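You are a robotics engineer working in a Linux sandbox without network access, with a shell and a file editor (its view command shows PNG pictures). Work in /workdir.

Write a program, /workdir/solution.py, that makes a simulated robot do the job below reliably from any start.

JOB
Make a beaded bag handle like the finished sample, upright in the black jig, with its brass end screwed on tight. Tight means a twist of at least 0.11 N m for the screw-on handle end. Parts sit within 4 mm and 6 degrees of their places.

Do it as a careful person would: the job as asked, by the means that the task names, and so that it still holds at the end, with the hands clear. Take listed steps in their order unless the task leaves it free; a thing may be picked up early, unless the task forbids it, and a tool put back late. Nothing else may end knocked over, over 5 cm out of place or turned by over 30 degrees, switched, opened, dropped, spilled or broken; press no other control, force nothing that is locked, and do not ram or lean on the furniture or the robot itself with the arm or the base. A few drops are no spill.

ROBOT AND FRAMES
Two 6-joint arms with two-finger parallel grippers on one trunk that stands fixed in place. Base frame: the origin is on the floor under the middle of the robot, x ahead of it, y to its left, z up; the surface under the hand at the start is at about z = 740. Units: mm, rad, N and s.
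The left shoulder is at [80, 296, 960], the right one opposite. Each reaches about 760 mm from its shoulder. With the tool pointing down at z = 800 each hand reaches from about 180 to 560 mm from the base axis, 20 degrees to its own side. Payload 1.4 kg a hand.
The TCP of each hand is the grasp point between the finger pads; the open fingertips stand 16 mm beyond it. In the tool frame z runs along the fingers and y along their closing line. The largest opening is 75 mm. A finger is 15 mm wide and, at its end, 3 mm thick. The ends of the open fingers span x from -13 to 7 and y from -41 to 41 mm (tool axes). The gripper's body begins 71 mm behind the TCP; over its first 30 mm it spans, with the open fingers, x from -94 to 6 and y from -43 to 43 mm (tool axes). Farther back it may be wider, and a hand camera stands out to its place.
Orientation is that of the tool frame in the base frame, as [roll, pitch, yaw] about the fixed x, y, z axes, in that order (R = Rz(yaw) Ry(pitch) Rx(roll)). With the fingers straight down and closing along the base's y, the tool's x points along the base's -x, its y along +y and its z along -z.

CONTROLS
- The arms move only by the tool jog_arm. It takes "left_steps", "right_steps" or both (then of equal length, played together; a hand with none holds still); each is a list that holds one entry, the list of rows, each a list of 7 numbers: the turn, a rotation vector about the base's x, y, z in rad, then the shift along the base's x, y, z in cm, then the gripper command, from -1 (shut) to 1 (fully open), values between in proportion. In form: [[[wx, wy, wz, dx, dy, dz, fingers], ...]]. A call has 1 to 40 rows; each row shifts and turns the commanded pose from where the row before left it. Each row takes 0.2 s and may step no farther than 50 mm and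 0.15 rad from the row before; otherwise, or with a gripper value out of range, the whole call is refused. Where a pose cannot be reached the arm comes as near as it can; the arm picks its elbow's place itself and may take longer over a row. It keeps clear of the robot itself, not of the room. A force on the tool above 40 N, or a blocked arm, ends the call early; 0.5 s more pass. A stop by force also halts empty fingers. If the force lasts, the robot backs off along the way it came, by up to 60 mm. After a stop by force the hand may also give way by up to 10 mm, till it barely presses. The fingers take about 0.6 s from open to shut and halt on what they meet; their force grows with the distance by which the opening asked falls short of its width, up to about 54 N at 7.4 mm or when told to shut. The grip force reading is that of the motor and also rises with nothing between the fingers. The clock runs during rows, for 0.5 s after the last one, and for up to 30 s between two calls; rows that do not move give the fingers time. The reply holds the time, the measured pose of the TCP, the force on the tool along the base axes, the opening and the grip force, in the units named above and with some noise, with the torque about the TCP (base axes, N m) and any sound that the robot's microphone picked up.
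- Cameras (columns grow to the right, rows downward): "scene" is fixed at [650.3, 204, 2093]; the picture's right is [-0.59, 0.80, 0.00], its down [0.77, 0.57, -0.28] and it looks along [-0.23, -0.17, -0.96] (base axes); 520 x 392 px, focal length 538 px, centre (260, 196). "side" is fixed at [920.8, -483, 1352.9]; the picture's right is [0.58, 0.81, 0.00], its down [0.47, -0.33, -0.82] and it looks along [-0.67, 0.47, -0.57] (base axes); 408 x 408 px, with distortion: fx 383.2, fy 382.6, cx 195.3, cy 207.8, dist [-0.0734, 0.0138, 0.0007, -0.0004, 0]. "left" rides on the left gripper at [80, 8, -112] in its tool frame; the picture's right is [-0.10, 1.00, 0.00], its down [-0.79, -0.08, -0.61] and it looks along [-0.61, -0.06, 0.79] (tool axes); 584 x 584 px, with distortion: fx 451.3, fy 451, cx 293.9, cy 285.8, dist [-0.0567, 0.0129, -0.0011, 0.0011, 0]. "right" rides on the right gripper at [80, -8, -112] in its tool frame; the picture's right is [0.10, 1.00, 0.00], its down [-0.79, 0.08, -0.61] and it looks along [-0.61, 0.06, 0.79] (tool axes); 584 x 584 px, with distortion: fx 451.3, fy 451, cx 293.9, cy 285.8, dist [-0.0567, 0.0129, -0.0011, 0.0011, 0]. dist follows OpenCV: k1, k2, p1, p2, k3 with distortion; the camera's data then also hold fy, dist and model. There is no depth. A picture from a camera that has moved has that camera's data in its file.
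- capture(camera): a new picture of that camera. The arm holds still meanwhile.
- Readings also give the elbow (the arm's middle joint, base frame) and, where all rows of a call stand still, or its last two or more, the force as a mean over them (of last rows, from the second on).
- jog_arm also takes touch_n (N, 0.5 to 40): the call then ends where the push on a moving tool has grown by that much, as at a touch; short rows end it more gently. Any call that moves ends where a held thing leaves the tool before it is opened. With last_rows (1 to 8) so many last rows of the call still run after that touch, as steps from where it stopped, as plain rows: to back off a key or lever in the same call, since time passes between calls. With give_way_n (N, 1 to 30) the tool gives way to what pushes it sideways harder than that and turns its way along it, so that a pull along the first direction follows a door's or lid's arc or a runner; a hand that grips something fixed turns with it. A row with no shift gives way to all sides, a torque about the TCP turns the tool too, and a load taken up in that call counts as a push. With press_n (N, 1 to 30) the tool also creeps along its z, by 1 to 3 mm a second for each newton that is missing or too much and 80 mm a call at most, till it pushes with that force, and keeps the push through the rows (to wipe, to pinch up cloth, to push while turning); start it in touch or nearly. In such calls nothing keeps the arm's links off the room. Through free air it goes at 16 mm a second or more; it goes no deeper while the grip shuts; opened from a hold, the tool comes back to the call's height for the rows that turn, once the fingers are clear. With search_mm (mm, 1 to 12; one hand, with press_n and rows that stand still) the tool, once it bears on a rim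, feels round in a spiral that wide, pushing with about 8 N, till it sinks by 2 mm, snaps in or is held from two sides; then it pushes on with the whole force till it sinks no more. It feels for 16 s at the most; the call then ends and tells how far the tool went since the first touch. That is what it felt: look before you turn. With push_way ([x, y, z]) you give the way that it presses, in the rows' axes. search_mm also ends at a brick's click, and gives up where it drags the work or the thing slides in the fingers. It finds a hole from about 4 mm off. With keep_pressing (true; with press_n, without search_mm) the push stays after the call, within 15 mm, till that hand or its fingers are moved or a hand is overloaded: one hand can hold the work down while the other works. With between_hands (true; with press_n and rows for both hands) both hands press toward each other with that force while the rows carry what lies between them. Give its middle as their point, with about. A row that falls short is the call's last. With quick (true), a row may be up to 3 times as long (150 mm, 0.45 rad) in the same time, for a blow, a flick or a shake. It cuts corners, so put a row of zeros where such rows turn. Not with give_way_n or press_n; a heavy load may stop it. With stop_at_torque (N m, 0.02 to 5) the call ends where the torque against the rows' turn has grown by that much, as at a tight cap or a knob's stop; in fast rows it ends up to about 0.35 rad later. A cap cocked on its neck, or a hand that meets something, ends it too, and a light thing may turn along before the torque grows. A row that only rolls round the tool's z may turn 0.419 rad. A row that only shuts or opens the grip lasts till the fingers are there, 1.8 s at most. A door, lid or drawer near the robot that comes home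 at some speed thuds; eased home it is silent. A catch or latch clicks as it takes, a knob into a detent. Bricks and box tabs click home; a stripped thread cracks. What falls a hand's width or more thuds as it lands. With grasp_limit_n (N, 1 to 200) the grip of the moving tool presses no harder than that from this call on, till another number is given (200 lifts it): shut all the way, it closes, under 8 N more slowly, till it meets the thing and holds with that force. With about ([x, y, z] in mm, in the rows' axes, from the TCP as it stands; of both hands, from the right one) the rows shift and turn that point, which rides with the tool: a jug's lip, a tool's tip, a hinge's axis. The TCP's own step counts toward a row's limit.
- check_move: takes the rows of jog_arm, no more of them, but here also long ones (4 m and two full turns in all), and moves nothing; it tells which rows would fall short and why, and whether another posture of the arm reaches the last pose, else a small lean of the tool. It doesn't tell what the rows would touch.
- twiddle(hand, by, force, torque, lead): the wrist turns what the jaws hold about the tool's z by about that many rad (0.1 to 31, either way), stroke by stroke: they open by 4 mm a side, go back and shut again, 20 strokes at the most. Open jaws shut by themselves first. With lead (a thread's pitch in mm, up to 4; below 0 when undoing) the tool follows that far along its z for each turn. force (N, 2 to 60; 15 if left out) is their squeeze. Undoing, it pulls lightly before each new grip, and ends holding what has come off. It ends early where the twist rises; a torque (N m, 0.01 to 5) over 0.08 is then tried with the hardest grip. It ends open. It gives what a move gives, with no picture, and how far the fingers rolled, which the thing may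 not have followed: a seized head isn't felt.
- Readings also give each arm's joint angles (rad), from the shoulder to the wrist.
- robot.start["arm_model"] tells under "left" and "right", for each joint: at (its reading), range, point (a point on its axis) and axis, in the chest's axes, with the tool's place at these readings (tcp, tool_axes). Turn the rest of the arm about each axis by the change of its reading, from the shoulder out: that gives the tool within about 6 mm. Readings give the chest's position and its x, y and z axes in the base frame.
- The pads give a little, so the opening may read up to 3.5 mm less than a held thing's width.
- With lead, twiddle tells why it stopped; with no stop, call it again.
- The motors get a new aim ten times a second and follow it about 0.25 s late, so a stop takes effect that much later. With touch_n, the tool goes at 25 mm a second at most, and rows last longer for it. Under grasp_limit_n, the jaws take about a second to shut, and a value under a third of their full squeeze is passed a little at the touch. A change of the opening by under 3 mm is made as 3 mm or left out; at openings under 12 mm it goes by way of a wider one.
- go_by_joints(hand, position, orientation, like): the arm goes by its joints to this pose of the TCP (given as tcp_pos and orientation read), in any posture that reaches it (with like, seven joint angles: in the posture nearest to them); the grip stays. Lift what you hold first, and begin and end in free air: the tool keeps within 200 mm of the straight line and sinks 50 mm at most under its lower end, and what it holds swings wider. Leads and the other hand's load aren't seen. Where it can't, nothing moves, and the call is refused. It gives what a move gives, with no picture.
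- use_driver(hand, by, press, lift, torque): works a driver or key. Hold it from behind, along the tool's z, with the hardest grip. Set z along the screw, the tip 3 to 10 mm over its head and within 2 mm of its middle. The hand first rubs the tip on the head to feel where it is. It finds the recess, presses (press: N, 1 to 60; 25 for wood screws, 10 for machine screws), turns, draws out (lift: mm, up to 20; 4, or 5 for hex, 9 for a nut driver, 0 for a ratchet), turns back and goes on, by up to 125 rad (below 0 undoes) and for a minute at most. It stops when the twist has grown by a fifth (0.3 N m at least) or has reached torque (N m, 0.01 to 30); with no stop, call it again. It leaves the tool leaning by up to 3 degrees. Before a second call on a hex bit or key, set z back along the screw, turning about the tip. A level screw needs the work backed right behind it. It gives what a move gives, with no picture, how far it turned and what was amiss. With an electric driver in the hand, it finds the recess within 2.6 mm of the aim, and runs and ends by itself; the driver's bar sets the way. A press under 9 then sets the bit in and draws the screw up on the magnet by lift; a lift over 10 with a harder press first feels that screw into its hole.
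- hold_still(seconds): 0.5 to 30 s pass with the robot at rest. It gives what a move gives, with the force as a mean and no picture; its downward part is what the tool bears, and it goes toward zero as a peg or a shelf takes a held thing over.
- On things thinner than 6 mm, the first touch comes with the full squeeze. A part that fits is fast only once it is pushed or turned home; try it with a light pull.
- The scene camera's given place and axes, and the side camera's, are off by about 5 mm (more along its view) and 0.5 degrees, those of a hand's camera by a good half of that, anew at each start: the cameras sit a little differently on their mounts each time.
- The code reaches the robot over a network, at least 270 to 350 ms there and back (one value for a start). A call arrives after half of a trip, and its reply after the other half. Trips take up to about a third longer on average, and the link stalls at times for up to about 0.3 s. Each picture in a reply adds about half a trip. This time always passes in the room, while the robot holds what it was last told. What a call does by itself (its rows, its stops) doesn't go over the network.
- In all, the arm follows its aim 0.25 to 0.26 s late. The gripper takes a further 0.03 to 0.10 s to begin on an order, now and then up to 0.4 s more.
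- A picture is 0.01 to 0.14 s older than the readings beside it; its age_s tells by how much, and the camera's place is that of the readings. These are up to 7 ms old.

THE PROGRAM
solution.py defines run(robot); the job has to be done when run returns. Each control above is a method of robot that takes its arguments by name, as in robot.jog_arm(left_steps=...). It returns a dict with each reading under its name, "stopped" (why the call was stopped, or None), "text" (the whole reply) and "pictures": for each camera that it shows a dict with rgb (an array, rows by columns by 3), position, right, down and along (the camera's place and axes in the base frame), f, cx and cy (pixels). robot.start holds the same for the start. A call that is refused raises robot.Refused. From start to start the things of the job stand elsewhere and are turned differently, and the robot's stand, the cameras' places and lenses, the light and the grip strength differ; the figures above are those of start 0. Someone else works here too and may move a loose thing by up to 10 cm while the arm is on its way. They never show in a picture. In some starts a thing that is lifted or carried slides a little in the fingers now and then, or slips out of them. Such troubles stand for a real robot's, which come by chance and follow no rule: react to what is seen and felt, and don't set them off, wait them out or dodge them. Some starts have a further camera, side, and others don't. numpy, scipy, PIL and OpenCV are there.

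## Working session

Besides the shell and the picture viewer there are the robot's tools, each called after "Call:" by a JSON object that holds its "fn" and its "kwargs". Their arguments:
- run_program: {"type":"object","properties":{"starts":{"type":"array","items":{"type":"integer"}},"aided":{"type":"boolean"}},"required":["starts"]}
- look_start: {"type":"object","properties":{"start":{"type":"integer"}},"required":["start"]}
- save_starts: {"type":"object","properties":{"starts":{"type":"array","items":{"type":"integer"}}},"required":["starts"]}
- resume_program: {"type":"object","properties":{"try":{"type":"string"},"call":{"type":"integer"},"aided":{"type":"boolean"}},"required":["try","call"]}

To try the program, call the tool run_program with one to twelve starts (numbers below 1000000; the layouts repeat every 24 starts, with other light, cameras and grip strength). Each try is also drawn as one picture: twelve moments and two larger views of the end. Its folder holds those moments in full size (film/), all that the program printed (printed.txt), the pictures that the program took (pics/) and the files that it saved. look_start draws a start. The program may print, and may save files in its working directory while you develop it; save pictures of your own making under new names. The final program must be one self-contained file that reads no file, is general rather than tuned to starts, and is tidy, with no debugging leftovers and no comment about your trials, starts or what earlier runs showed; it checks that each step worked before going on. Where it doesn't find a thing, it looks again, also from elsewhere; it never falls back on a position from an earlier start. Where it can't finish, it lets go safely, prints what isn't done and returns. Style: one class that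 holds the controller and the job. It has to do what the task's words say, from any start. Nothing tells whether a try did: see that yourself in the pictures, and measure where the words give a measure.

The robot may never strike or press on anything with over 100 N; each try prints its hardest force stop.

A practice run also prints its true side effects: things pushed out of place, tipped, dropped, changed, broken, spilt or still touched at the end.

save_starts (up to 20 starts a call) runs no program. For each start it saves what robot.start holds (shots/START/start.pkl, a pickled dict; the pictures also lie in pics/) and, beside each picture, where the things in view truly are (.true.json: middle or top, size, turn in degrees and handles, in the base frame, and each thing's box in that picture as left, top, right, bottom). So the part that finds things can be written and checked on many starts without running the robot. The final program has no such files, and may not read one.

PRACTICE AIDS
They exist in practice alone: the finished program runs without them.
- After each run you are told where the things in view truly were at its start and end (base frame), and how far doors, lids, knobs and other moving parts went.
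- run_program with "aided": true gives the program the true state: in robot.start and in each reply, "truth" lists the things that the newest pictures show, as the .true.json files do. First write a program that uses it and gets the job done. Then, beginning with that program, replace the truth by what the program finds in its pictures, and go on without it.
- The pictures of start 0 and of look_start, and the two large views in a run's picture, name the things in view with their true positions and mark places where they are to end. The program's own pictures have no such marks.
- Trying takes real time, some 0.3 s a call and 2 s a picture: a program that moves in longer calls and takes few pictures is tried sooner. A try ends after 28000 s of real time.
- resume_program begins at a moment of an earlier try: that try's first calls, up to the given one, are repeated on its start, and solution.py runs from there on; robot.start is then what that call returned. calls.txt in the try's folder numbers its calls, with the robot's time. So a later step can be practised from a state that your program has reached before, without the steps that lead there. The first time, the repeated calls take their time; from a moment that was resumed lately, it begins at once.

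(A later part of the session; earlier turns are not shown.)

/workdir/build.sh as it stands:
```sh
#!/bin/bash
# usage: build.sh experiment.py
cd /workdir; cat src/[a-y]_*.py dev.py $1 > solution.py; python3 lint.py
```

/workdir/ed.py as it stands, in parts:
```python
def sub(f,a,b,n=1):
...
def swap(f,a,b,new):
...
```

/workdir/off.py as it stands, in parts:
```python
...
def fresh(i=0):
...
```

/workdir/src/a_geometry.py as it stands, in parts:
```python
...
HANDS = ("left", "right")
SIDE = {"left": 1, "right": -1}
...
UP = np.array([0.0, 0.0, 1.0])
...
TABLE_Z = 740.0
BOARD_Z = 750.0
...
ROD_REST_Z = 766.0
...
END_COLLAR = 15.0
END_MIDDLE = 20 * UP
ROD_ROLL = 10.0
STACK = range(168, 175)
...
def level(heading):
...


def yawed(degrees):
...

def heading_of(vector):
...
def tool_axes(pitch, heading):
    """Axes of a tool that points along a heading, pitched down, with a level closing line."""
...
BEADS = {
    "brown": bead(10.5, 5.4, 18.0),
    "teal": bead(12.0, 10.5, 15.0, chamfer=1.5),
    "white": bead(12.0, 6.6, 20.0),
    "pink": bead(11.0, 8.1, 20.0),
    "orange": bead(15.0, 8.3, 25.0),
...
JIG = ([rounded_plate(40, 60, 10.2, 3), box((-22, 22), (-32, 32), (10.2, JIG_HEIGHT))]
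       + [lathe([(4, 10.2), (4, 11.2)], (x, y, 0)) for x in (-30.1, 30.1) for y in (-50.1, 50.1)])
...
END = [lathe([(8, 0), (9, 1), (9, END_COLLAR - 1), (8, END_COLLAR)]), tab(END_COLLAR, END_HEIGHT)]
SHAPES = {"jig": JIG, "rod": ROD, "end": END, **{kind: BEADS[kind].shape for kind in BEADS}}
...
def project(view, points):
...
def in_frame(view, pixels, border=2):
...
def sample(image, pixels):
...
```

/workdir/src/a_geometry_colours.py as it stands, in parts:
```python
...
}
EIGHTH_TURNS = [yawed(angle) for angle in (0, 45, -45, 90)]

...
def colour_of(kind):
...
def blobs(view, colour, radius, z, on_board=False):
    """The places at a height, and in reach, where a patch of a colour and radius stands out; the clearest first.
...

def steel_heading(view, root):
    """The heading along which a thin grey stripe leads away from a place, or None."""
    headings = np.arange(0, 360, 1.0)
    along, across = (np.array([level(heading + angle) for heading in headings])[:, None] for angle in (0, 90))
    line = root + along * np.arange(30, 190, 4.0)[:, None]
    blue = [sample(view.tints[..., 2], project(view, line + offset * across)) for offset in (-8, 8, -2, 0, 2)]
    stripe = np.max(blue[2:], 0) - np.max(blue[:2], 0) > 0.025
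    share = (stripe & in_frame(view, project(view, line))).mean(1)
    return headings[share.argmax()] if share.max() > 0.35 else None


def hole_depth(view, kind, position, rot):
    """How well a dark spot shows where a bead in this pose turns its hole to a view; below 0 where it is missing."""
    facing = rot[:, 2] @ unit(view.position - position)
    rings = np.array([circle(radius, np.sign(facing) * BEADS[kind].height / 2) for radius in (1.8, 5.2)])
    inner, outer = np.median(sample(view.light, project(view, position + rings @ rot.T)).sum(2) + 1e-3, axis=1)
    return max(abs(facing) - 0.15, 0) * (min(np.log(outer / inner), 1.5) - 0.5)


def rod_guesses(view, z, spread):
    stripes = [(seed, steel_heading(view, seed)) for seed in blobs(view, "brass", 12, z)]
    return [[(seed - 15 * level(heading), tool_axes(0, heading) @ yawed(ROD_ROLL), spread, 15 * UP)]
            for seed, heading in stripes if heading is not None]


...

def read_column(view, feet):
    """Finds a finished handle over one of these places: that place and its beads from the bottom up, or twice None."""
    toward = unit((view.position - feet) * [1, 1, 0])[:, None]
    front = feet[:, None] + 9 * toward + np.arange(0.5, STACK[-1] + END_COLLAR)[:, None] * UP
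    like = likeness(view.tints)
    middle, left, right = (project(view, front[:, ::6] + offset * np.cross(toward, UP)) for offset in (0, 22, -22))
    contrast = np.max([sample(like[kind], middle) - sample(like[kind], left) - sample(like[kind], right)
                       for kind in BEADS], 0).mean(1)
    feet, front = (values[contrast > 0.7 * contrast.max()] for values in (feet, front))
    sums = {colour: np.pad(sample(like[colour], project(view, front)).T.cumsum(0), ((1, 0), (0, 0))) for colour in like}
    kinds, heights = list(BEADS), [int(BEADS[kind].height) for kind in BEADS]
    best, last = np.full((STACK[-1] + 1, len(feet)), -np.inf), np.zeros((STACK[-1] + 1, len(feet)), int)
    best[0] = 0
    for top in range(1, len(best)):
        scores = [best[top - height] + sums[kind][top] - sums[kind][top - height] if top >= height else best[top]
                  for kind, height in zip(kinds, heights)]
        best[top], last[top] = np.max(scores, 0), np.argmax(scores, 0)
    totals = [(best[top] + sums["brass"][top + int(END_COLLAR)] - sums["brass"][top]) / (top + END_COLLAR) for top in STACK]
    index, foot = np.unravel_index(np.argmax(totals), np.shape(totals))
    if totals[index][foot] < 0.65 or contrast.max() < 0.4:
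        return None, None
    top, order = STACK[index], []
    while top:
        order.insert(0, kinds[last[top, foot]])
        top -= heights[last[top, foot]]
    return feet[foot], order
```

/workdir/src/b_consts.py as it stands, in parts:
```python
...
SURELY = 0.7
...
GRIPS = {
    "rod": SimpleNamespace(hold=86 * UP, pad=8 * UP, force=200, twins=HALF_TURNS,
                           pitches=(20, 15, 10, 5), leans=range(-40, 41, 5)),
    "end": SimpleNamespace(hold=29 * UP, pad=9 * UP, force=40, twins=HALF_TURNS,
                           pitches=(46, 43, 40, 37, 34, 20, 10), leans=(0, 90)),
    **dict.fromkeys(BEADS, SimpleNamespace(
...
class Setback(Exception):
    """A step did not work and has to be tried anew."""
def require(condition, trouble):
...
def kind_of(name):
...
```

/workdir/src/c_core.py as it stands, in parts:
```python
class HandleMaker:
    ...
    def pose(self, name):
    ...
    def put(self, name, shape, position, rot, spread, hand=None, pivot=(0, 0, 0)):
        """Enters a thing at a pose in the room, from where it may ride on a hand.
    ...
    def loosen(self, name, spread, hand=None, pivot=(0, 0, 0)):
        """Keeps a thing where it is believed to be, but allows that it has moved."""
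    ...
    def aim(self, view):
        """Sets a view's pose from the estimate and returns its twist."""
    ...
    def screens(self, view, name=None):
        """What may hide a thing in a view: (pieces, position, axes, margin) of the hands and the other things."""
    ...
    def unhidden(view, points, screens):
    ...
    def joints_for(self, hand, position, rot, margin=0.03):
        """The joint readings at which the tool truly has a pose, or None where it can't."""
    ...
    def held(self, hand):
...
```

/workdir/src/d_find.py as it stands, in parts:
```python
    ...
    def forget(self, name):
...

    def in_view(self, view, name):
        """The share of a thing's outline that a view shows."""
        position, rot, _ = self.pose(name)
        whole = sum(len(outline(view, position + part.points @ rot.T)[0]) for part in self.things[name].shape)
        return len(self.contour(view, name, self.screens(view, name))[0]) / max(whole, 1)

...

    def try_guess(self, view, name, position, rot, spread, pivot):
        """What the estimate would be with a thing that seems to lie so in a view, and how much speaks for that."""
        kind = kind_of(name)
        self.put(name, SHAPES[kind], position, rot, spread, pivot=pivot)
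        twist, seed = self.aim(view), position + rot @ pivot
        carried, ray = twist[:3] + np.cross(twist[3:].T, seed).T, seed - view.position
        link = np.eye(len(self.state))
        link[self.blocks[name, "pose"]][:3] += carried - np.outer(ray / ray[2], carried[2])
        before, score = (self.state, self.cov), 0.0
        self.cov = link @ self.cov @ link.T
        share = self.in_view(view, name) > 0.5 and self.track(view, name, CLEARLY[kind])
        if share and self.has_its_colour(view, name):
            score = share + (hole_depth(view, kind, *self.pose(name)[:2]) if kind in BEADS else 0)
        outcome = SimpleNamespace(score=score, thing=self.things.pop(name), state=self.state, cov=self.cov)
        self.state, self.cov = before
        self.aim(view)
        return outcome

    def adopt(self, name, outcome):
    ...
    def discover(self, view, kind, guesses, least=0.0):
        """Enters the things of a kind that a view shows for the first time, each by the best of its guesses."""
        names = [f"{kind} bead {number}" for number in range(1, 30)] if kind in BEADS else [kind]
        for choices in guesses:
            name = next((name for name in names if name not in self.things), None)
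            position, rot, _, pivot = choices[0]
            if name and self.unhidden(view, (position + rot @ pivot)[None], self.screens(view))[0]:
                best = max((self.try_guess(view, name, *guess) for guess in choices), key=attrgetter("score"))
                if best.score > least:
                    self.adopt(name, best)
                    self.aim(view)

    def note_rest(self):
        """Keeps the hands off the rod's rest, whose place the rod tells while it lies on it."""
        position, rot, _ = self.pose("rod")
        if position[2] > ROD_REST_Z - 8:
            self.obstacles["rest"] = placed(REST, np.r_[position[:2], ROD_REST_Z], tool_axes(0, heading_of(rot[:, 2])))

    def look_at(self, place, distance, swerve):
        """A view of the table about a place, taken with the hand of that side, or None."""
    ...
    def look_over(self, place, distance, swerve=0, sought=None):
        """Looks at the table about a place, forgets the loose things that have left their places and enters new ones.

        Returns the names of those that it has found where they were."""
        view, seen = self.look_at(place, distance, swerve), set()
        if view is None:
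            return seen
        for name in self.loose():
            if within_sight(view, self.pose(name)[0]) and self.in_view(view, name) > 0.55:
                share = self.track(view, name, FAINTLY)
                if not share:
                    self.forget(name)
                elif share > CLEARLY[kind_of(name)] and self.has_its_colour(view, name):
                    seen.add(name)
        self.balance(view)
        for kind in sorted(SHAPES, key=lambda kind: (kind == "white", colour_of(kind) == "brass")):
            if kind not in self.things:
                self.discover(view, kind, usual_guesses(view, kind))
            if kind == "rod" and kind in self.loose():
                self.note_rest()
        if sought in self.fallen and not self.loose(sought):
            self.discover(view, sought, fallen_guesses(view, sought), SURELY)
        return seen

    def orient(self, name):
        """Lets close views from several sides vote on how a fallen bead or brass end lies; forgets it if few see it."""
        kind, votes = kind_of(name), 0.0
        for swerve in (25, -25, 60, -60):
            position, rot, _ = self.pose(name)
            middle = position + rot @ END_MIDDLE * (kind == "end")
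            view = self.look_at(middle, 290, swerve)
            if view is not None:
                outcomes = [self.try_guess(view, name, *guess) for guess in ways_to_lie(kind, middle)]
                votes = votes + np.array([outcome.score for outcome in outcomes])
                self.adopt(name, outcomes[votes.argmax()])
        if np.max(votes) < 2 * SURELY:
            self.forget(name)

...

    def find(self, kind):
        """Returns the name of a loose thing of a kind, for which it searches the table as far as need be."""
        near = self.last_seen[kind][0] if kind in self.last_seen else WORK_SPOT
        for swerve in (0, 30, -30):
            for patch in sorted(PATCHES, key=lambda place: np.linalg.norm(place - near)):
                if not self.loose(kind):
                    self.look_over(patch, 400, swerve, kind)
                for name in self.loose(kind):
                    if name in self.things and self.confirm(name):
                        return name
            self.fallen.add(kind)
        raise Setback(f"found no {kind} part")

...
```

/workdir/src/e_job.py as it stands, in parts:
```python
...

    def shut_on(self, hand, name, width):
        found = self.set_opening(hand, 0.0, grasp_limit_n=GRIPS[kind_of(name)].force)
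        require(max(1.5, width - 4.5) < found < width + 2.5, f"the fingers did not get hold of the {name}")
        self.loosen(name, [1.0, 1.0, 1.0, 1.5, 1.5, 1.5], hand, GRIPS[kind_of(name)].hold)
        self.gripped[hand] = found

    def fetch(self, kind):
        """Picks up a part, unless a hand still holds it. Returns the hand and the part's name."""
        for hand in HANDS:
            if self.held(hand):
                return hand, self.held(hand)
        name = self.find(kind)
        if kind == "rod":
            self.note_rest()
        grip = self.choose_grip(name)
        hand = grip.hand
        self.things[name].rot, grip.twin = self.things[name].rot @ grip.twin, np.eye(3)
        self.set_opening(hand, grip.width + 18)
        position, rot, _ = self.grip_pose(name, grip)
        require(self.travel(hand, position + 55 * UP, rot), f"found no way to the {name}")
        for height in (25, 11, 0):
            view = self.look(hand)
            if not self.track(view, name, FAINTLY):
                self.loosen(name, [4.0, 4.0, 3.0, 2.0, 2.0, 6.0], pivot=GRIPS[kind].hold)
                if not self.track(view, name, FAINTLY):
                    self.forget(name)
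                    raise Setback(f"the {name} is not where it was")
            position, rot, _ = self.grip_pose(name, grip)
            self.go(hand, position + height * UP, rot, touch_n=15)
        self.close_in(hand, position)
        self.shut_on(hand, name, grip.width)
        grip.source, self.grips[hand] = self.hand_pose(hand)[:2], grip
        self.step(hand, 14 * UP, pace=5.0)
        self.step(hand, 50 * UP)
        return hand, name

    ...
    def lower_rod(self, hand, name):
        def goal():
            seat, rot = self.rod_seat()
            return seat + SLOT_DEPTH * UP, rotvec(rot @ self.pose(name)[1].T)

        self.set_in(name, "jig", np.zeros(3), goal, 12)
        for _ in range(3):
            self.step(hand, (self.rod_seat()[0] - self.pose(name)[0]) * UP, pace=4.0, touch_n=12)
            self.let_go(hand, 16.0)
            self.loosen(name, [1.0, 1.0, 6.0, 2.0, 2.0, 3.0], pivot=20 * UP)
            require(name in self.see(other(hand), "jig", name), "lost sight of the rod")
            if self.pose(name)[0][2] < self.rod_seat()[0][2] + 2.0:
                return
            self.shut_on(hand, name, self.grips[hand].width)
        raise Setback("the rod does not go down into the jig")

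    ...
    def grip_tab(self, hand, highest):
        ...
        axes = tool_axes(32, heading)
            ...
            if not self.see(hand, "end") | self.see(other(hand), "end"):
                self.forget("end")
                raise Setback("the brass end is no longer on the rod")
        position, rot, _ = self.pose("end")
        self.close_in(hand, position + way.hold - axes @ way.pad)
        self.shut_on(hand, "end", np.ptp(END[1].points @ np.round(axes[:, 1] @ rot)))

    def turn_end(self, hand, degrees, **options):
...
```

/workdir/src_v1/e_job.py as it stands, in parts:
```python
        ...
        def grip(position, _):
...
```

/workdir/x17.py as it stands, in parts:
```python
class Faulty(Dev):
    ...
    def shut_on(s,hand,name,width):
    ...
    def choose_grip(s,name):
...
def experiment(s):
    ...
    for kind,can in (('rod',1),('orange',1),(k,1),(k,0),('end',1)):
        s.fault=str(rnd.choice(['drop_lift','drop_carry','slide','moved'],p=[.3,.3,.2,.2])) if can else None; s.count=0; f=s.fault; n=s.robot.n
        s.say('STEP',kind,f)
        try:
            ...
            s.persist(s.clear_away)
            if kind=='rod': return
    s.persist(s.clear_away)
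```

View /workdir/v/a.png

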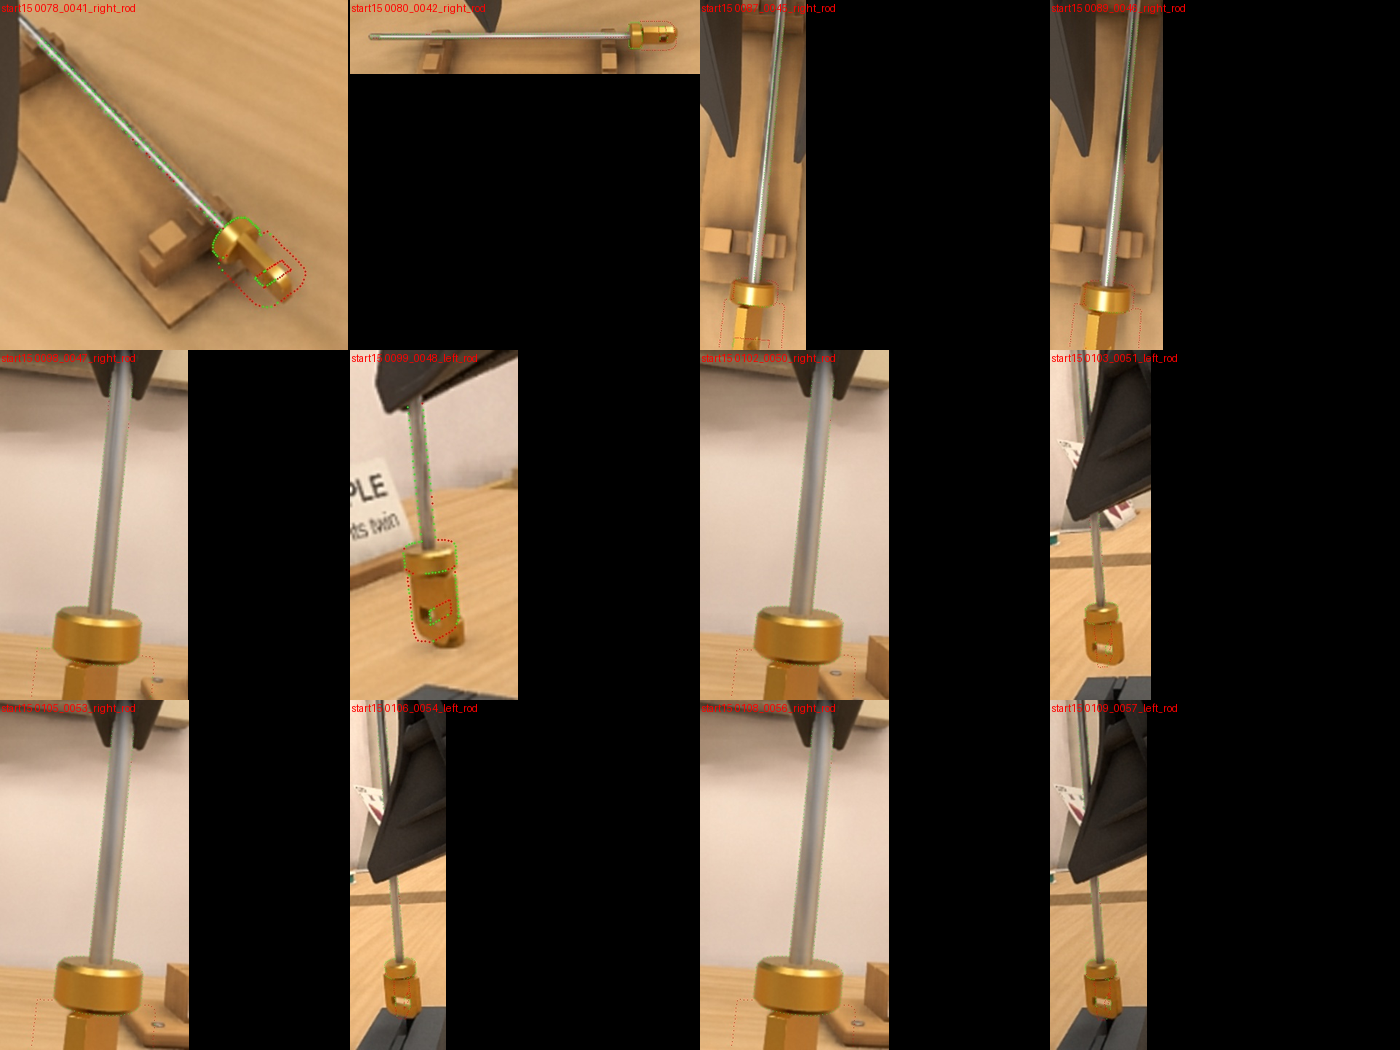

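```bash
cd /workdir && python3 - <<'EOF'
from ed import *
swap('src/a_geometry_colours.py','def steel_heading(view, root):','def hole_depth(','''def steel_stripes(view, z):
    """The brass patches at a height from which a thin grey stripe leads away, each with the stripe's heading."""
    headings = np.arange(0, 360, 1.0)
    along, across = (np.array([level(heading + angle) for heading in headings])[:, None] for angle in (0, 90))
    for root in blobs(view, "brass", 12, z):
        line = root + along * np.arange(30, 190, 4.0)[:, None]
        blue = [sample(view.tints[..., 2], project(view, line + offset * across)) for offset in (-8, 8, -2, 0, 2)]
        stripe = np.max(blue[2:], 0) - np.max(blue[:2], 0) > 0.025
        share = (stripe & in_frame(view, project(view, line))).mean(1)
        if share.max() > 0.35:
            yield root, headings[share.argmax()]


''')
swap('src/a_geometry_colours.py','def rod_guesses(view','def read_column(view, feet):','''def guess(kind, patch, rot, spread):
    """A thing's pose and its spread, for these axes and the place of its patch of colour."""
    pivot = PATCH_AT[kind] * UP
    return SimpleNamespace(position=patch - rot @ pivot, rot=rot, spread=spread, pivot=pivot, patch=patch)


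def usual_guesses(view, kind):
    """For each patch of its colour, the ways in which a thing may stand there."""
    if kind == "jig":
        return [[guess(kind, patch, rot, [12, 12, 0.1, 0.05, 0.05, 18]) for rot in EIGHTH_TURNS]
                for patch in blobs(view, "black", 55, TABLE_Z + PATCH_AT[kind])]
    if kind == "rod":
        return [[guess(kind, patch, tool_axes(0, heading) @ yawed(ROD_ROLL), [0.7, 3, 4, 2, 0.7, 4])]
                for patch, heading in steel_stripes(view, ROD_REST_Z)]
    if kind == "end":
        return [[guess(kind, patch, rot, [4, 4, 0.3, 0.3, 0.3, 15]) for rot in EIGHTH_TURNS]
                for patch in blobs(view, "brass", 12, TABLE_Z + PATCH_AT[kind])]
    radius, half = BEADS[kind].radius, BEADS[kind].height / 2
    rise = half * (kind == "white")
    return [[guess(kind, patch - rise * UP, np.eye(3), [3, 3, 2, 0.5, 0.5, 1])]
            for patch in blobs(view, kind, radius, BOARD_Z + half + rise, on_board=True)]


def ways_to_lie(kind, patch, rod_heading=0.0):
    """The guesses for a part that has fallen, from the place of its patch of colour."""
    if kind == "rod":
        return [guess(kind, patch, tool_axes(0, rod_heading) @ yawed(roll), [7, 7, 7, 3, 3, 12])
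                for roll in range(0, 180, 30)]
    standing, slopes = (EIGHTH_TURNS, [(15, 360)]) if kind == "end" else ([np.eye(3)], [(0, 180), (28, 360)])
    lying = [tool_axes(slope, heading) for slope, span in slopes for heading in range(0, span, 30)]
    return [guess(kind, patch, rot, [4, 4, 4, tilt, tilt, 15])
            for rots, tilt in ((standing, 0.5), (lying, 10)) for rot in rots]


def fallen_guesses(view, kind):
    """For each patch of its colour, the ways in which a part may lie there after a fall."""
    if kind == "rod":
        return [ways_to_lie(kind, *stripe) for stripe in steel_stripes(view, TABLE_Z + 16)]
    radius, z = (14, TABLE_Z + 10) if kind == "end" else (BEADS[kind].radius, TABLE_Z + 16)
    return [ways_to_lie(kind, patch) for patch in blobs(view, colour_of(kind), radius, z)]


''')
sub('src/a_geometry.py','END_MIDDLE = 20 * UP\n','')
sub('src/a_geometry_colours.py','EIGHTH_TURNS = [yawed','''# How far along its own z each thing has the middle of its patch of colour.
PATCH_AT = {"jig": 18.0, "rod": 15.0, "end": 20.0, **dict.fromkeys(BEADS, 0.0)}
EIGHTH_TURNS = [yawed''')
sub('src/d_find.py','''    def try_guess(self, view, name, position, rot, spread, pivot):''','''    def try_guess(self, view, name, way):''')
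sub('src/d_find.py','''        self.put(name, SHAPES[kind], position, rot, spread, pivot=pivot)
        twist, seed = self.aim(view), position + rot @ pivot
        carried, ray = twist[:3] + np.cross(twist[3:].T, seed).T, seed - view.position
''','''        self.put(name, SHAPES[kind], way.position, way.rot, way.spread, pivot=way.pivot)
        twist = self.aim(view)
        carried, ray = twist[:3] + np.cross(twist[3:].T, way.patch).T, way.patch - view.position
''')
sub('src/d_find.py','''        for choices in guesses:
            name = next((name for name in names if name not in self.things), None)
            position, rot, _, pivot = choices[0]
            if name and self.unhidden(view, (position + rot @ pivot)[None], self.screens(view))[0]:
                best = max((self.try_guess(view, name, *guess) for guess in choices), key=attrgetter("score"))
''','''        for ways in guesses:
            name = next((name for name in names if name not in self.things), None)
            if name and self.unhidden(view, ways[0].patch[None], self.screens(view))[0]:
                best = max((self.try_guess(view, name, way) for way in ways), key=attrgetter("score"))
''')
sub('src/d_find.py','''        if position[2] > ROD_REST_Z - 8:
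''','''        if "rod" not in self.fallen:
''')
sub('src/d_find.py','''"""Keeps the hands off the rod's rest, whose place the rod tells while it lies on it."""''','''"""Keeps the hands off the rod's rest, whose place the rod tells until it has fallen."""''')
sub('src/d_find.py','''            if kind not in self.things:
                self.discover(view, kind, usual_guesses(view, kind))
''','''            if kind not in self.things and (kind in BEADS or kind not in self.fallen):
                self.discover(view, kind, usual_guesses(view, kind))
''')
swap('src/d_find.py','    def orient(self','    def find(self','''    def look_place(self, name):
        position, rot, _ = self.pose(name)
        return position + rot @ GRIPS[kind_of(name)].hold / 2

    def orient(self, name):
        """Lets close views from several sides vote on how a fallen part lies, and forgets it if too few show it."""
        kind, votes = kind_of(name), 0.0
        for swerve in (25, -25, 60, -60):
            view = self.look_at(self.look_place(name), 290, swerve)
            if view is not None:
                position, rot, _ = self.pose(name)
                ways = ways_to_lie(kind, position + PATCH_AT[kind] * rot[:, 2], heading_of(rot[:, 2]))
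                outcomes = [self.try_guess(view, name, way) for way in ways]
                votes = votes + np.array([outcome.score for outcome in outcomes])
                self.adopt(name, outcomes[votes.argmax()])
        if np.max(votes) < 2 * SURELY:
            self.forget(name)

    def confirm(self, name):
        """Looks closely at a loose thing from two sides, and forgets it unless it is there."""
        kind, spread, sightings = kind_of(name), [3.0, 3.0, 2.0, 1.0, 1.0, 3.0], 0
        if kind in self.fallen:
            self.orient(name)
            spread = [4.0] * 6
        if name in self.things:
            self.loosen(name, spread, pivot=GRIPS[kind].hold)
        for swerve in (25, -25, 0, 45):
            if name in self.things and sightings < 2:
                sightings += name in self.look_over(self.look_place(name), 290, swerve)
        if name in self.things and not sightings:
            self.forget(name)
        return name in self.things

''')
sub('src/d_find.py','''    def in_view(self''','''    def lose(self, name):
        """Forgets a part, and allows that it now lies anywhere and in any way."""
        self.fallen.add(kind_of(name))
        self.forget(name)

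    def in_view(self''')
sub('src/e_job.py','''        self.forget(name)
        self.fallen.add(kind_of(name))
        return False''','''        self.lose(name)
        return False''')
sub('src/e_job.py','''            self.forget(name)
            self.fallen.add(kind_of(name))
''','''            self.lose(name)
''')
sub('src/e_job.py','''                self.forget("end")
                raise Setback("the brass end is no''','''                self.lose("end")
                raise Setback("the brass end is no''')
sub('src/e_job.py','''        self.shut_on(hand, name, grip.width)
        grip.source''','''        if not self.shut_on(hand, name, grip.width):
            self.lose(name)
            raise Setback(f"the fingers did not get hold of the {name}")
        grip.source''')
sub('src/e_job.py','''        require(max(1.5, width - 4.5) < found < width + 2.5, f"the fingers did not get hold of the {name}")
        self.loosen(name, [1.0, 1.0, 1.0, 1.5, 1.5, 1.5], hand, GRIPS[kind_of(name)].hold)
        self.gripped[hand] = found
''','''        if max(1.5, width - 4.5) < found < width + 2.5:
            self.loosen(name, [1.0, 1.0, 1.0, 1.5, 1.5, 1.5], hand, GRIPS[kind_of(name)].hold)
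            self.gripped[hand] = found
        return self.held(hand) == name
''')
sub('src/e_job.py','''    def shut_on(self, hand, name, width):
''','''    def shut_on(self, hand, name, width):
        """Shuts the fingers, and tells by their opening whether they hold a thing of this width."""
''')
sub('src/e_job.py','''            self.shut_on(hand, name, self.grips[hand].width)
''','''            require(self.shut_on(hand, name, self.grips[hand].width), "the fingers did not get hold of the rod")
''')
sub('src/e_job.py','''        self.shut_on(hand, "end", np.ptp(END[1].points @ np.round(axes[:, 1] @ rot)))
''','''        width = np.ptp(END[1].points @ np.round(axes[:, 1] @ rot))
        require(self.shut_on(hand, "end", width), "the fingers did not get hold of the tab")
''')
EOF
./build.sh x17.py
cat > q6.py <<'EOF'
exec(open('off.py').read())
s=fresh(0); s.put('jig',JIG,[550,0,740.],np.eye(3),[1]*6); s.fixed.add('jig')
for h in HANDS: s.joints[h]=s.joints_for(h,np.array([330.0,300.0*SIDE[h],1000.0]),tool_axes(70,0))
for kind,slope,z,rolls in (('rod',2,749,(0,35,-35)),('end',15,752.3,(0,))):
  for xy in ((560,-180),(450,-300),(650,-100),(400,-80)):
    o=''
    for heading in range(0,360,45):
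        for roll in rolls:
            R=tool_axes(slope,heading)@yawed(roll); s.put(kind,SHAPES[kind],np.r_[xy,z]-R[:,2]*(100 if kind=='rod' else 0)*[1,1,0]+(kind=='rod')*0.8*UP,R,[1]*6)
            try: g=s.choose_grip(kind); o+=' %s%d/%d'%(g.hand[0],g.pitch,g.lean)
            except Setback: o+=' X'
        o+=' |'
    print(kind,xy,o,flush=True); del s.things[kind]
EOF
timeout 550 python3 q6.py
```

```text
lint done
rod (560, -180)  X X X | r5/-25 X r5/10 | r15/-5 r5/-40 r15/30 | r20/10 r20/-25 r20/35 | X X X | X X X | r20/0 r20/-35 r20/35 | r15/15 r15/-20 X |
rod (450, -300)  r15/0 r15/-35 r15/35 | r20/0 r20/-35 r20/35 | r20/0 r20/-35 r20/35 | r15/40 r15/5 X | X X X | r15/-35 X r15/-5 | r20/0 r20/-35 r20/35 | r20/0 r20/-35 r20/35 |
rod (650, -100)  X X X | X X X | X X X | r20/-15 X r20/20 | X X X | X X X | r20/20 r20/-15 X | r5/35 r5/0 X |
rod (400, -80)  r15/0 r15/-35 r15/35 | r10/0 r10/-35 r10/35 | r20/0 r20/-35 r20/35 | r20/0 r20/-35 r20/35 | X X X | l15/0 l15/-35 l15/35 | r20/0 r20/-35 r20/35 | r20/0 r20/-35 r20/35 |Traceback (most recent call last):
  File "/workdir/q6.py", line 10, in <module>
    try: g=s.choose_grip(kind); o+=' %s%d/%d'%(g.hand[0],g.pitch,g.lean)
           ~~~~~~~~~~~~~^^^^^^
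  File "<string>", line 1231, in choose_grip
  File "<string>", line 1200, in hover_pose
  File "<string>", line 1191, in rod_point
  File "<string>", line 700, in pose
KeyError: 'rod'
```

```bash
cd /workdir && sed -e "s/for kind,can in .*/for kind,can in (('rod',1),('end',1)):/" -e "s/p=\[.3,.3,.2,.2\]/p=[.35,.65,0,0]/" -e "s/if kind=='rod': return/if kind=='rod': return/" x17.py > x18.py && ./build.sh x18.py
```

```text
lint done
```

Call:
{"fn": "run_program", "kwargs": {"starts": [2,3,5,6,8,12,13,15], "aided": true}}

```text
start 2: the program ran to its end; ended at 616 s after 355 calls; force stops 0; side effects: none; picture: runs/036_start2/film.png
truly, at the start (base frame, mm): handle rod middle [504.0, -323.0, 766.0], turned 172.0 degrees; small round bead middle [539.0, 170.0, 759.0], turned -82.0 degrees; drum bead middle [464.0, 270.0, 757.0], turned -82.0 degrees; round bead middle [606.0, 124.0, 760.0], turned -82.0 degrees; barrel bead middle [487.0, 107.0, 760.0], turned -82.0 degrees; large round bead middle [590.0, 233.0, 763.0], turned -82.0 degrees; barrel bead middle [523.0, 279.0, 760.0], turned -82.0 degrees; round bead middle [472.0, 216.0, 760.0], turned -82.0 degrees; drum bead middle [547.0, 115.0, 757.0], turned -82.0 degrees; small round bead middle [583.0, 287.0, 759.0], turned -82.0 degrees; screw-on handle end middle [534.0, -148.0, 759.0], turned -90.0 degrees; rod rest middle [504.0, -316.0, 755.0], turned -98.0 degrees; disc bead middle [479.0, 161.0, 755.0], turned -82.0 degrees; bicone bead middle [531.0, 224.0, 760.0], turned -82.0 degrees; bead board middle [535.0, 197.0, 748.0], turned -82.0 degrees
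truly, at the end (base frame, mm): handle rod middle [512.0, -322.0, 772.0], turned 174.0 degrees; small round bead middle [539.0, 170.0, 759.0], turned -82.0 degrees; drum bead middle [464.0, 270.0, 757.0], turned -82.0 degrees; round bead middle [606.0, 124.0, 760.0], turned -82.0 degrees; barrel bead middle [487.0, 107.0, 760.0], turned -82.0 degrees; large round bead middle [590.0, 233.0, 763.0], turned -82.0 degrees; barrel bead middle [523.0, 279.0, 760.0], turned -82.0 degrees; round bead middle [472.0, 216.0, 760.0], turned -82.0 degrees; drum bead middle [547.0, 115.0, 757.0], turned -82.0 degrees; small round bead middle [583.0, 287.0, 759.0], turned -82.0 degrees; screw-on handle end middle [534.0, -148.0, 759.0], turned -90.0 degrees; rod rest middle [503.0, -316.0, 755.0], turned -97.0 degrees; disc bead middle [479.0, 161.0, 755.0], turned -82.0 degrees; bicone bead middle [531.0, 224.0, 760.0], turned -82.0 degrees; bead board middle [535.0, 197.0, 748.0], turned -82.0 degrees
rod drop_carry FAILED 318

start 3: the program ran to its end; ended at 629 s after 275 calls; force stops 0; side effects: none; picture: runs/036_start3/film.png
truly, at the start (base frame, mm): handle rod middle [355.0, -190.0, 766.0], turned 179.0 degrees; small round bead middle [496.0, 244.0, 759.0], turned -97.0 degrees; drum bead middle [450.0, 360.0, 757.0], turned -97.0 degrees; round bead middle [548.0, 182.0, 760.0], turned -97.0 degrees; barrel bead middle [429.0, 197.0, 760.0], turned -97.0 degrees; large round bead middle [562.0, 291.0, 763.0], turned -97.0 degrees; barrel bead middle [509.0, 353.0, 760.0], turned -97.0 degrees; round bead middle [443.0, 306.0, 760.0], turned -97.0 degrees; drum bead middle [489.0, 189.0, 757.0], turned -97.0 degrees; small round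 bead middle [569.0, 345.0, 759.0], turned -97.0 degrees; screw-on handle end middle [617.0, -140.0, 759.0], turned -63.0 degrees; rod rest middle [355.0, -183.0, 755.0], turned -91.0 degrees; disc bead middle [436.0, 251.0, 755.0], turned -97.0 degrees; bicone bead middle [503.0, 298.0, 760.0], turned -97.0 degrees; bead board middle [499.0, 271.0, 748.0], turned -97.0 degrees
truly, at the end (base frame, mm): handle rod middle [550.0, -1.0, 859.0], turned -90.0 degrees; small round bead middle [496.0, 244.0, 759.0], turned -97.0 degrees; drum bead middle [450.0, 360.0, 757.0], turned -97.0 degrees; round bead middle [548.0, 182.0, 760.0], turned -97.0 degrees; barrel bead middle [429.0, 197.0, 760.0], turned -97.0 degrees; large round bead middle [562.0, 291.0, 763.0], turned -97.0 degrees; barrel bead middle [509.0, 353.0, 760.0], turned -97.0 degrees; round bead middle [443.0, 306.0, 760.0], turned -97.0 degrees; drum bead middle [489.0, 189.0, 757.0], turned -97.0 degrees; small round bead middle [569.0, 345.0, 759.0], turned -97.0 degrees; screw-on handle end middle [722.0, -180.0, 747.0], turned 123.0 degrees; disc bead middle [436.0, 251.0, 755.0], turned -97.0 degrees; rod rest middle [353.0, -183.0, 755.0], turned -94.0 degrees; bicone bead middle [503.0, 298.0, 760.0], turned -97.0 degrees; bead board middle [499.0, 271.0, 748.0], turned -97.0 degrees
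rod drop_carry ok 123
end drop_carry FAILED 116

start 5: the program ran to its end; ended at 430 s after 158 calls; force stops 0; side effects: none; picture: runs/036_start5/film.png
truly, at the start (base frame, mm): handle rod middle [472.0, -183.0, 766.0], turned -165.0 degrees; small round bead middle [470.0, 173.0, 759.0], turned -73.0 degrees; drum bead middle [381.0, 261.0, 757.0], turned -73.0 degrees; round bead middle [543.0, 137.0, 760.0], turned -73.0 degrees; barrel bead middle [428.0, 103.0, 760.0], turned -73.0 degrees; large round bead middle [512.0, 243.0, 763.0], turned -73.0 degrees; barrel bead middle [439.0, 278.0, 760.0], turned -73.0 degrees; round bead middle [397.0, 208.0, 760.0], turned -73.0 degrees; drum bead middle [486.0, 120.0, 757.0], turned -73.0 degrees; small round bead middle [496.0, 295.0, 759.0], turned -73.0 degrees; screw-on handle end middle [692.0, -172.0, 759.0], turned -85.0 degrees; bicone bead middle [454.0, 226.0, 760.0], turned -73.0 degrees; disc bead middle [413.0, 156.0, 755.0], turned -73.0 degrees; bead board middle [462.0, 199.0, 748.0], turned -73.0 degrees; rod rest middle [470.0, -176.0, 755.0], turned -75.0 degrees
truly, at the end (base frame, mm): handle rod middle [619.0, -60.0, 746.0], turned -57.0 degrees; small round bead middle [470.0, 173.0, 759.0], turned -73.0 degrees; drum bead middle [381.0, 261.0, 757.0], turned -73.0 degrees; round bead middle [543.0, 137.0, 760.0], turned -73.0 degrees; barrel bead middle [428.0, 103.0, 760.0], turned -73.0 degrees; large round bead middle [512.0, 243.0, 763.0], turned -73.0 degrees; barrel bead middle [439.0, 278.0, 760.0], turned -73.0 degrees; round bead middle [397.0, 208.0, 760.0], turned -73.0 degrees; drum bead middle [486.0, 120.0, 757.0], turned -73.0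 degrees; small round bead middle [496.0, 295.0, 759.0], turned -73.0 degrees; screw-on handle end middle [692.0, -172.0, 759.0], turned -85.0 degrees; bicone bead middle [454.0, 226.0, 760.0], turned -73.0 degrees; disc bead middle [413.0, 156.0, 755.0], turned -73.0 degrees; bead board middle [462.0, 199.0, 748.0], turned -73.0 degrees; rod rest middle [471.0, -176.0, 755.0], turned -75.0 degrees
rod drop_carry FAILED 127

start 6: the program ran to its end; ended at 421 s after 155 calls; force stops 0; side effects: none; picture: runs/036_start6/film.png
truly, at the start (base frame, mm): handle rod middle [436.0, -269.0, 766.0], turned 170.0 degrees; small round bead middle [429.0, 140.0, 759.0], turned -55.0 degrees; drum bead middle [317.0, 195.0, 757.0], turned -55.0 degrees; round bead middle [510.0, 130.0, 760.0], turned -55.0 degrees; barrel bead middle [412.0, 61.0, 760.0], turned -55.0 degrees; large round bead middle [446.0, 220.0, 763.0], turned -55.0 degrees; barrel bead middle [365.0, 230.0, 760.0], turned -55.0 degrees; round bead middle [348.0, 150.0, 760.0], turned -55.0 degrees; drum bead middle [461.0, 95.0, 757.0], turned -55.0 degrees; small round bead middle [414.0, 265.0, 759.0], turned -55.0 degrees; screw-on handle end middle [544.0, -252.0, 759.0], turned -102.0 degrees; rod rest middle [437.0, -262.0, 755.0], turned -100.0 degrees; disc bead middle [380.0, 105.0, 755.0], turned -55.0 degrees; bicone bead middle [397.0, 185.0, 760.0], turned -55.0 degrees; bead board middle [413.0, 163.0, 748.0], turned -55.0 degrees
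truly, at the end (base frame, mm): handle rod middle [588.0, -100.0, 746.0], turned 144.0 degrees; small round bead middle [429.0, 140.0, 759.0], turned -55.0 degrees; drum bead middle [317.0, 195.0, 757.0], turned -55.0 degrees; round bead middle [510.0, 130.0, 760.0], turned -55.0 degrees; barrel bead middle [412.0, 61.0, 760.0], turned -55.0 degrees; large round bead middle [446.0, 220.0, 763.0], turned -55.0 degrees; barrel bead middle [365.0, 230.0, 760.0], turned -55.0 degrees; round bead middle [348.0, 150.0, 760.0], turned -55.0 degrees; drum bead middle [461.0, 95.0, 757.0], turned -55.0 degrees; small round bead middle [414.0, 265.0, 759.0], turned -55.0 degrees; screw-on handle end middle [544.0, -252.0, 759.0], turned -102.0 degrees; bicone bead middle [397.0, 185.0, 760.0], turned -55.0 degrees; rod rest middle [437.0, -262.0, 755.0], turned -100.0 degrees; bead board middle [413.0, 163.0, 748.0], turned -55.0 degrees; disc bead middle [380.0, 105.0, 755.0], turned -55.0 degrees
rod drop_carry FAILED 124

start 8: the program ran to its end; ended at 639 s after 257 calls; force stops 0; side effects: none; picture: runs/036_start8/film.png
truly, at the start (base frame, mm): handle rod middle [430.0, -295.0, 766.0], turned -164.0 degrees; small round bead middle [535.0, 198.0, 759.0], turned -90.0 degrees; drum bead middle [475.0, 308.0, 757.0], turned -90.0 degrees; round bead middle [596.0, 143.0, 760.0], turned -90.0 degrees; barrel bead middle [476.0, 143.0, 760.0], turned -90.0 degrees; large round bead middle [595.0, 253.0, 763.0], turned -90.0 degrees; barrel bead middle [535.0, 308.0, 760.0], turned -90.0 degrees; round bead middle [475.0, 253.0, 760.0], turned -90.0 degrees; drum bead middle [536.0, 143.0, 757.0], turned -90.0 degrees; small round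 bead middle [595.0, 308.0, 759.0], turned -90.0 degrees; screw-on handle end middle [695.0, -169.0, 759.0], turned -113.0 degrees; rod rest middle [427.0, -288.0, 755.0], turned -74.0 degrees; disc bead middle [475.0, 198.0, 755.0], turned -90.0 degrees; bicone bead middle [535.0, 253.0, 760.0], turned -90.0 degrees; bead board middle [535.0, 225.0, 748.0], turned -90.0 degrees
truly, at the end (base frame, mm): handle rod middle [550.0, 0.0, 859.0], turned 90.0 degrees; small round bead middle [535.0, 198.0, 759.0], turned -90.0 degrees; drum bead middle [475.0, 308.0, 757.0], turned -90.0 degrees; round bead middle [596.0, 143.0, 760.0], turned -90.0 degrees; barrel bead middle [476.0, 143.0, 760.0], turned -90.0 degrees; large round bead middle [595.0, 253.0, 763.0], turned -90.0 degrees; barrel bead middle [535.0, 308.0, 760.0], turned -90.0 degrees; round bead middle [475.0, 253.0, 760.0], turned -90.0 degrees; drum bead middle [536.0, 143.0, 757.0], turned -90.0 degrees; small round bead middle [595.0, 308.0, 759.0], turned -90.0 degrees; screw-on handle end middle [639.0, -109.0, 749.0], turned -120.0 degrees; rod rest middle [423.0, -289.0, 755.0], turned -73.0 degrees; disc bead middle [475.0, 198.0, 755.0], turned -90.0 degrees; bicone bead middle [535.0, 253.0, 760.0], turned -90.0 degrees; bead board middle [535.0, 225.0, 748.0], turned -90.0 degrees
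rod drop_carry ok 101
end drop_carry FAILED 120

start 12: the program ran to its end; ended at 3302 s after 1123 calls; force stops 0; side effects: none; picture: runs/036_start12/film.png
truly, at the start (base frame, mm): handle rod middle [408.0, -266.0, 766.0], turned 167.0 degrees; small round bead middle [558.0, 281.0, 759.0], turned -91.0 degrees; drum bead middle [501.0, 392.0, 757.0], turned -91.0 degrees; round bead middle [617.0, 225.0, 760.0], turned -91.0 degrees; barrel bead middle [497.0, 227.0, 760.0], turned -91.0 degrees; large round bead middle [619.0, 335.0, 763.0], turned -91.0 degrees; barrel bead middle [561.0, 391.0, 760.0], turned -91.0 degrees; round bead middle [499.0, 337.0, 760.0], turned -91.0 degrees; drum bead middle [557.0, 226.0, 757.0], turned -91.0 degrees; small round bead middle [621.0, 390.0, 759.0], turned -91.0 degrees; screw-on handle end middle [513.0, -121.0, 759.0], turned -65.0 degrees; rod rest middle [409.0, -258.0, 755.0], turned -103.0 degrees; disc bead middle [498.0, 282.0, 755.0], turned -91.0 degrees; bicone bead middle [559.0, 336.0, 760.0], turned -91.0 degrees; bead board middle [559.0, 308.0, 748.0], turned -91.0 degrees
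truly, at the end (base frame, mm): handle rod middle [550.0, 0.0, 859.0], turned 91.0 degrees; small round bead middle [558.0, 281.0, 759.0], turned -91.0 degrees; drum bead middle [501.0, 392.0, 757.0], turned -91.0 degrees; round bead middle [617.0, 225.0, 760.0], turned -91.0 degrees; barrel bead middle [497.0, 227.0, 760.0], turned -91.0 degrees; large round bead middle [619.0, 335.0, 763.0], turned -91.0 degrees; barrel bead middle [561.0, 391.0, 760.0], turned -91.0 degrees; round bead middle [499.0, 337.0, 760.0], turned -91.0 degrees; drum bead middle [557.0, 226.0, 757.0], turned -91.0 degrees; small round bead middle [621.0, 390.0, 759.0], turned -91.0 degrees; screw-on handle end middle [637.0, -31.0, 747.0], turned -63.0 degrees; rod rest middle [409.0, -259.0, 755.0], turned -103.0 degrees; disc bead middle [498.0, 282.0, 755.0], turned -91.0 degrees; bicone bead middle [559.0, 336.0, 760.0], turned -91.0 degrees; bead board middle [559.0, 308.0, 748.0], turned -91.0 degrees
rod drop_lift ok 100
end drop_carry FAILED 987

start 13: the program ran to its end; ended at 1718 s after 591 calls; force stops 0; side effects: none; picture: runs/036_start13/film.png
truly, at the start (base frame, mm): handle rod middle [479.0, -195.0, 766.0], turned -163.0 degrees; small round bead middle [484.0, 220.0, 759.0], turned -81.0 degrees; drum bead middle [407.0, 319.0, 757.0], turned -81.0 degrees; round bead middle [552.0, 176.0, 760.0], turned -81.0 degrees; barrel bead middle [434.0, 156.0, 760.0], turned -81.0 degrees; large round bead middle [534.0, 284.0, 763.0], turned -81.0 degrees; barrel bead middle [466.0, 328.0, 760.0], turned -81.0 degrees; round bead middle [416.0, 264.0, 760.0], turned -81.0 degrees; drum bead middle [493.0, 166.0, 757.0], turned -81.0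 degrees; small round bead middle [525.0, 338.0, 759.0], turned -81.0 degrees; screw-on handle end middle [647.0, -94.0, 759.0], turned -65.0 degrees; rod rest middle [476.0, -188.0, 755.0], turned -73.0 degrees; bicone bead middle [475.0, 274.0, 760.0], turned -81.0 degrees; disc bead middle [425.0, 210.0, 755.0], turned -81.0 degrees; bead board middle [480.0, 247.0, 748.0], turned -81.0 degrees
truly, at the end (base frame, mm): handle rod middle [550.0, 0.0, 859.0], turned 90.0 degrees; small round bead middle [484.0, 220.0, 759.0], turned -81.0 degrees; drum bead middle [407.0, 319.0, 757.0], turned -81.0 degrees; round bead middle [552.0, 176.0, 760.0], turned -81.0 degrees; barrel bead middle [434.0, 156.0, 760.0], turned -81.0 degrees; large round bead middle [534.0, 284.0, 763.0], turned -81.0 degrees; barrel bead middle [466.0, 328.0, 760.0], turned -81.0 degrees; round bead middle [416.0, 264.0, 760.0], turned -81.0 degrees; drum bead middle [493.0, 166.0, 757.0], turned -81.0 degrees; small round bead middle [525.0, 338.0, 759.0], turned -81.0 degrees; screw-on handle end middle [738.0, -131.0, 749.0], turned 70.0 degrees; disc bead middle [425.0, 210.0, 755.0], turned -81.0 degrees; bicone bead middle [475.0, 274.0, 760.0], turned -81.0 degrees; bead board middle [480.0, 247.0, 748.0], turned -81.0 degrees; rod rest middle [472.0, -189.0, 755.0], turned -72.0 degrees
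rod drop_lift ok 86
end drop_carry FAILED 469

start 15: the program ran to its end; ended at 495 s after 231 calls; force stops 0; side effects: none; picture: runs/036_start15/film.png
truly, at the start (base frame, mm): handle rod middle [467.0, -249.0, 766.0], turned 160.0 degrees; small round bead middle [442.0, 208.0, 759.0], turned -112.0 degrees; drum bead middle [427.0, 332.0, 757.0], turned -112.0 degrees; round bead middle [478.0, 134.0, 760.0], turned -112.0 degrees; barrel bead middle [366.0, 179.0, 760.0], turned -112.0 degrees; large round bead middle [518.0, 237.0, 763.0], turned -112.0 degrees; barrel bead middle [483.0, 310.0, 760.0], turned -112.0 degrees; round bead middle [407.0, 281.0, 760.0], turned -112.0 degrees; drum bead middle [422.0, 157.0, 757.0], turned -112.0 degrees; small round bead middle [538.0, 288.0, 759.0], turned -112.0 degrees; screw-on handle end middle [660.0, -171.0, 759.0], turned -80.0 degrees; disc bead middle [386.0, 230.0, 755.0], turned -112.0 degrees; bicone bead middle [462.0, 259.0, 760.0], turned -112.0 degrees; bead board middle [452.0, 233.0, 748.0], turned -112.0 degrees; rod rest middle [469.0, -242.0, 755.0], turned -110.0 degrees
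truly, at the end (base frame, mm): handle rod middle [550.0, 0.0, 859.0], turned 88.0 degrees; small round bead middle [442.0, 208.0, 759.0], turned -112.0 degrees; drum bead middle [427.0, 332.0, 757.0], turned -112.0 degrees; round bead middle [478.0, 134.0, 760.0], turned -112.0 degrees; barrel bead middle [366.0, 179.0, 760.0], turned -112.0 degrees; large round bead middle [518.0, 237.0, 763.0], turned -112.0 degrees; barrel bead middle [483.0, 310.0, 760.0], turned -112.0 degrees; round bead middle [407.0, 281.0, 760.0], turned -112.0 degrees; drum bead middle [422.0, 157.0, 757.0], turned -112.0 degrees; small round bead middle [538.0, 288.0, 759.0], turned -112.0 degrees; screw-on handle end middle [550.0, 0.0, 979.0], turned 168.0 degrees; disc bead middle [386.0, 230.0, 755.0], turned -112.0 degrees; bicone bead middle [462.0, 259.0, 760.0], turned -112.0 degrees; bead board middle [452.0, 233.0, 748.0], turned -112.0 degrees; rod rest middle [468.0, -242.0, 755.0], turned -110.0 degrees
rod drop_carry ok 84
end drop_carry ok 115
```

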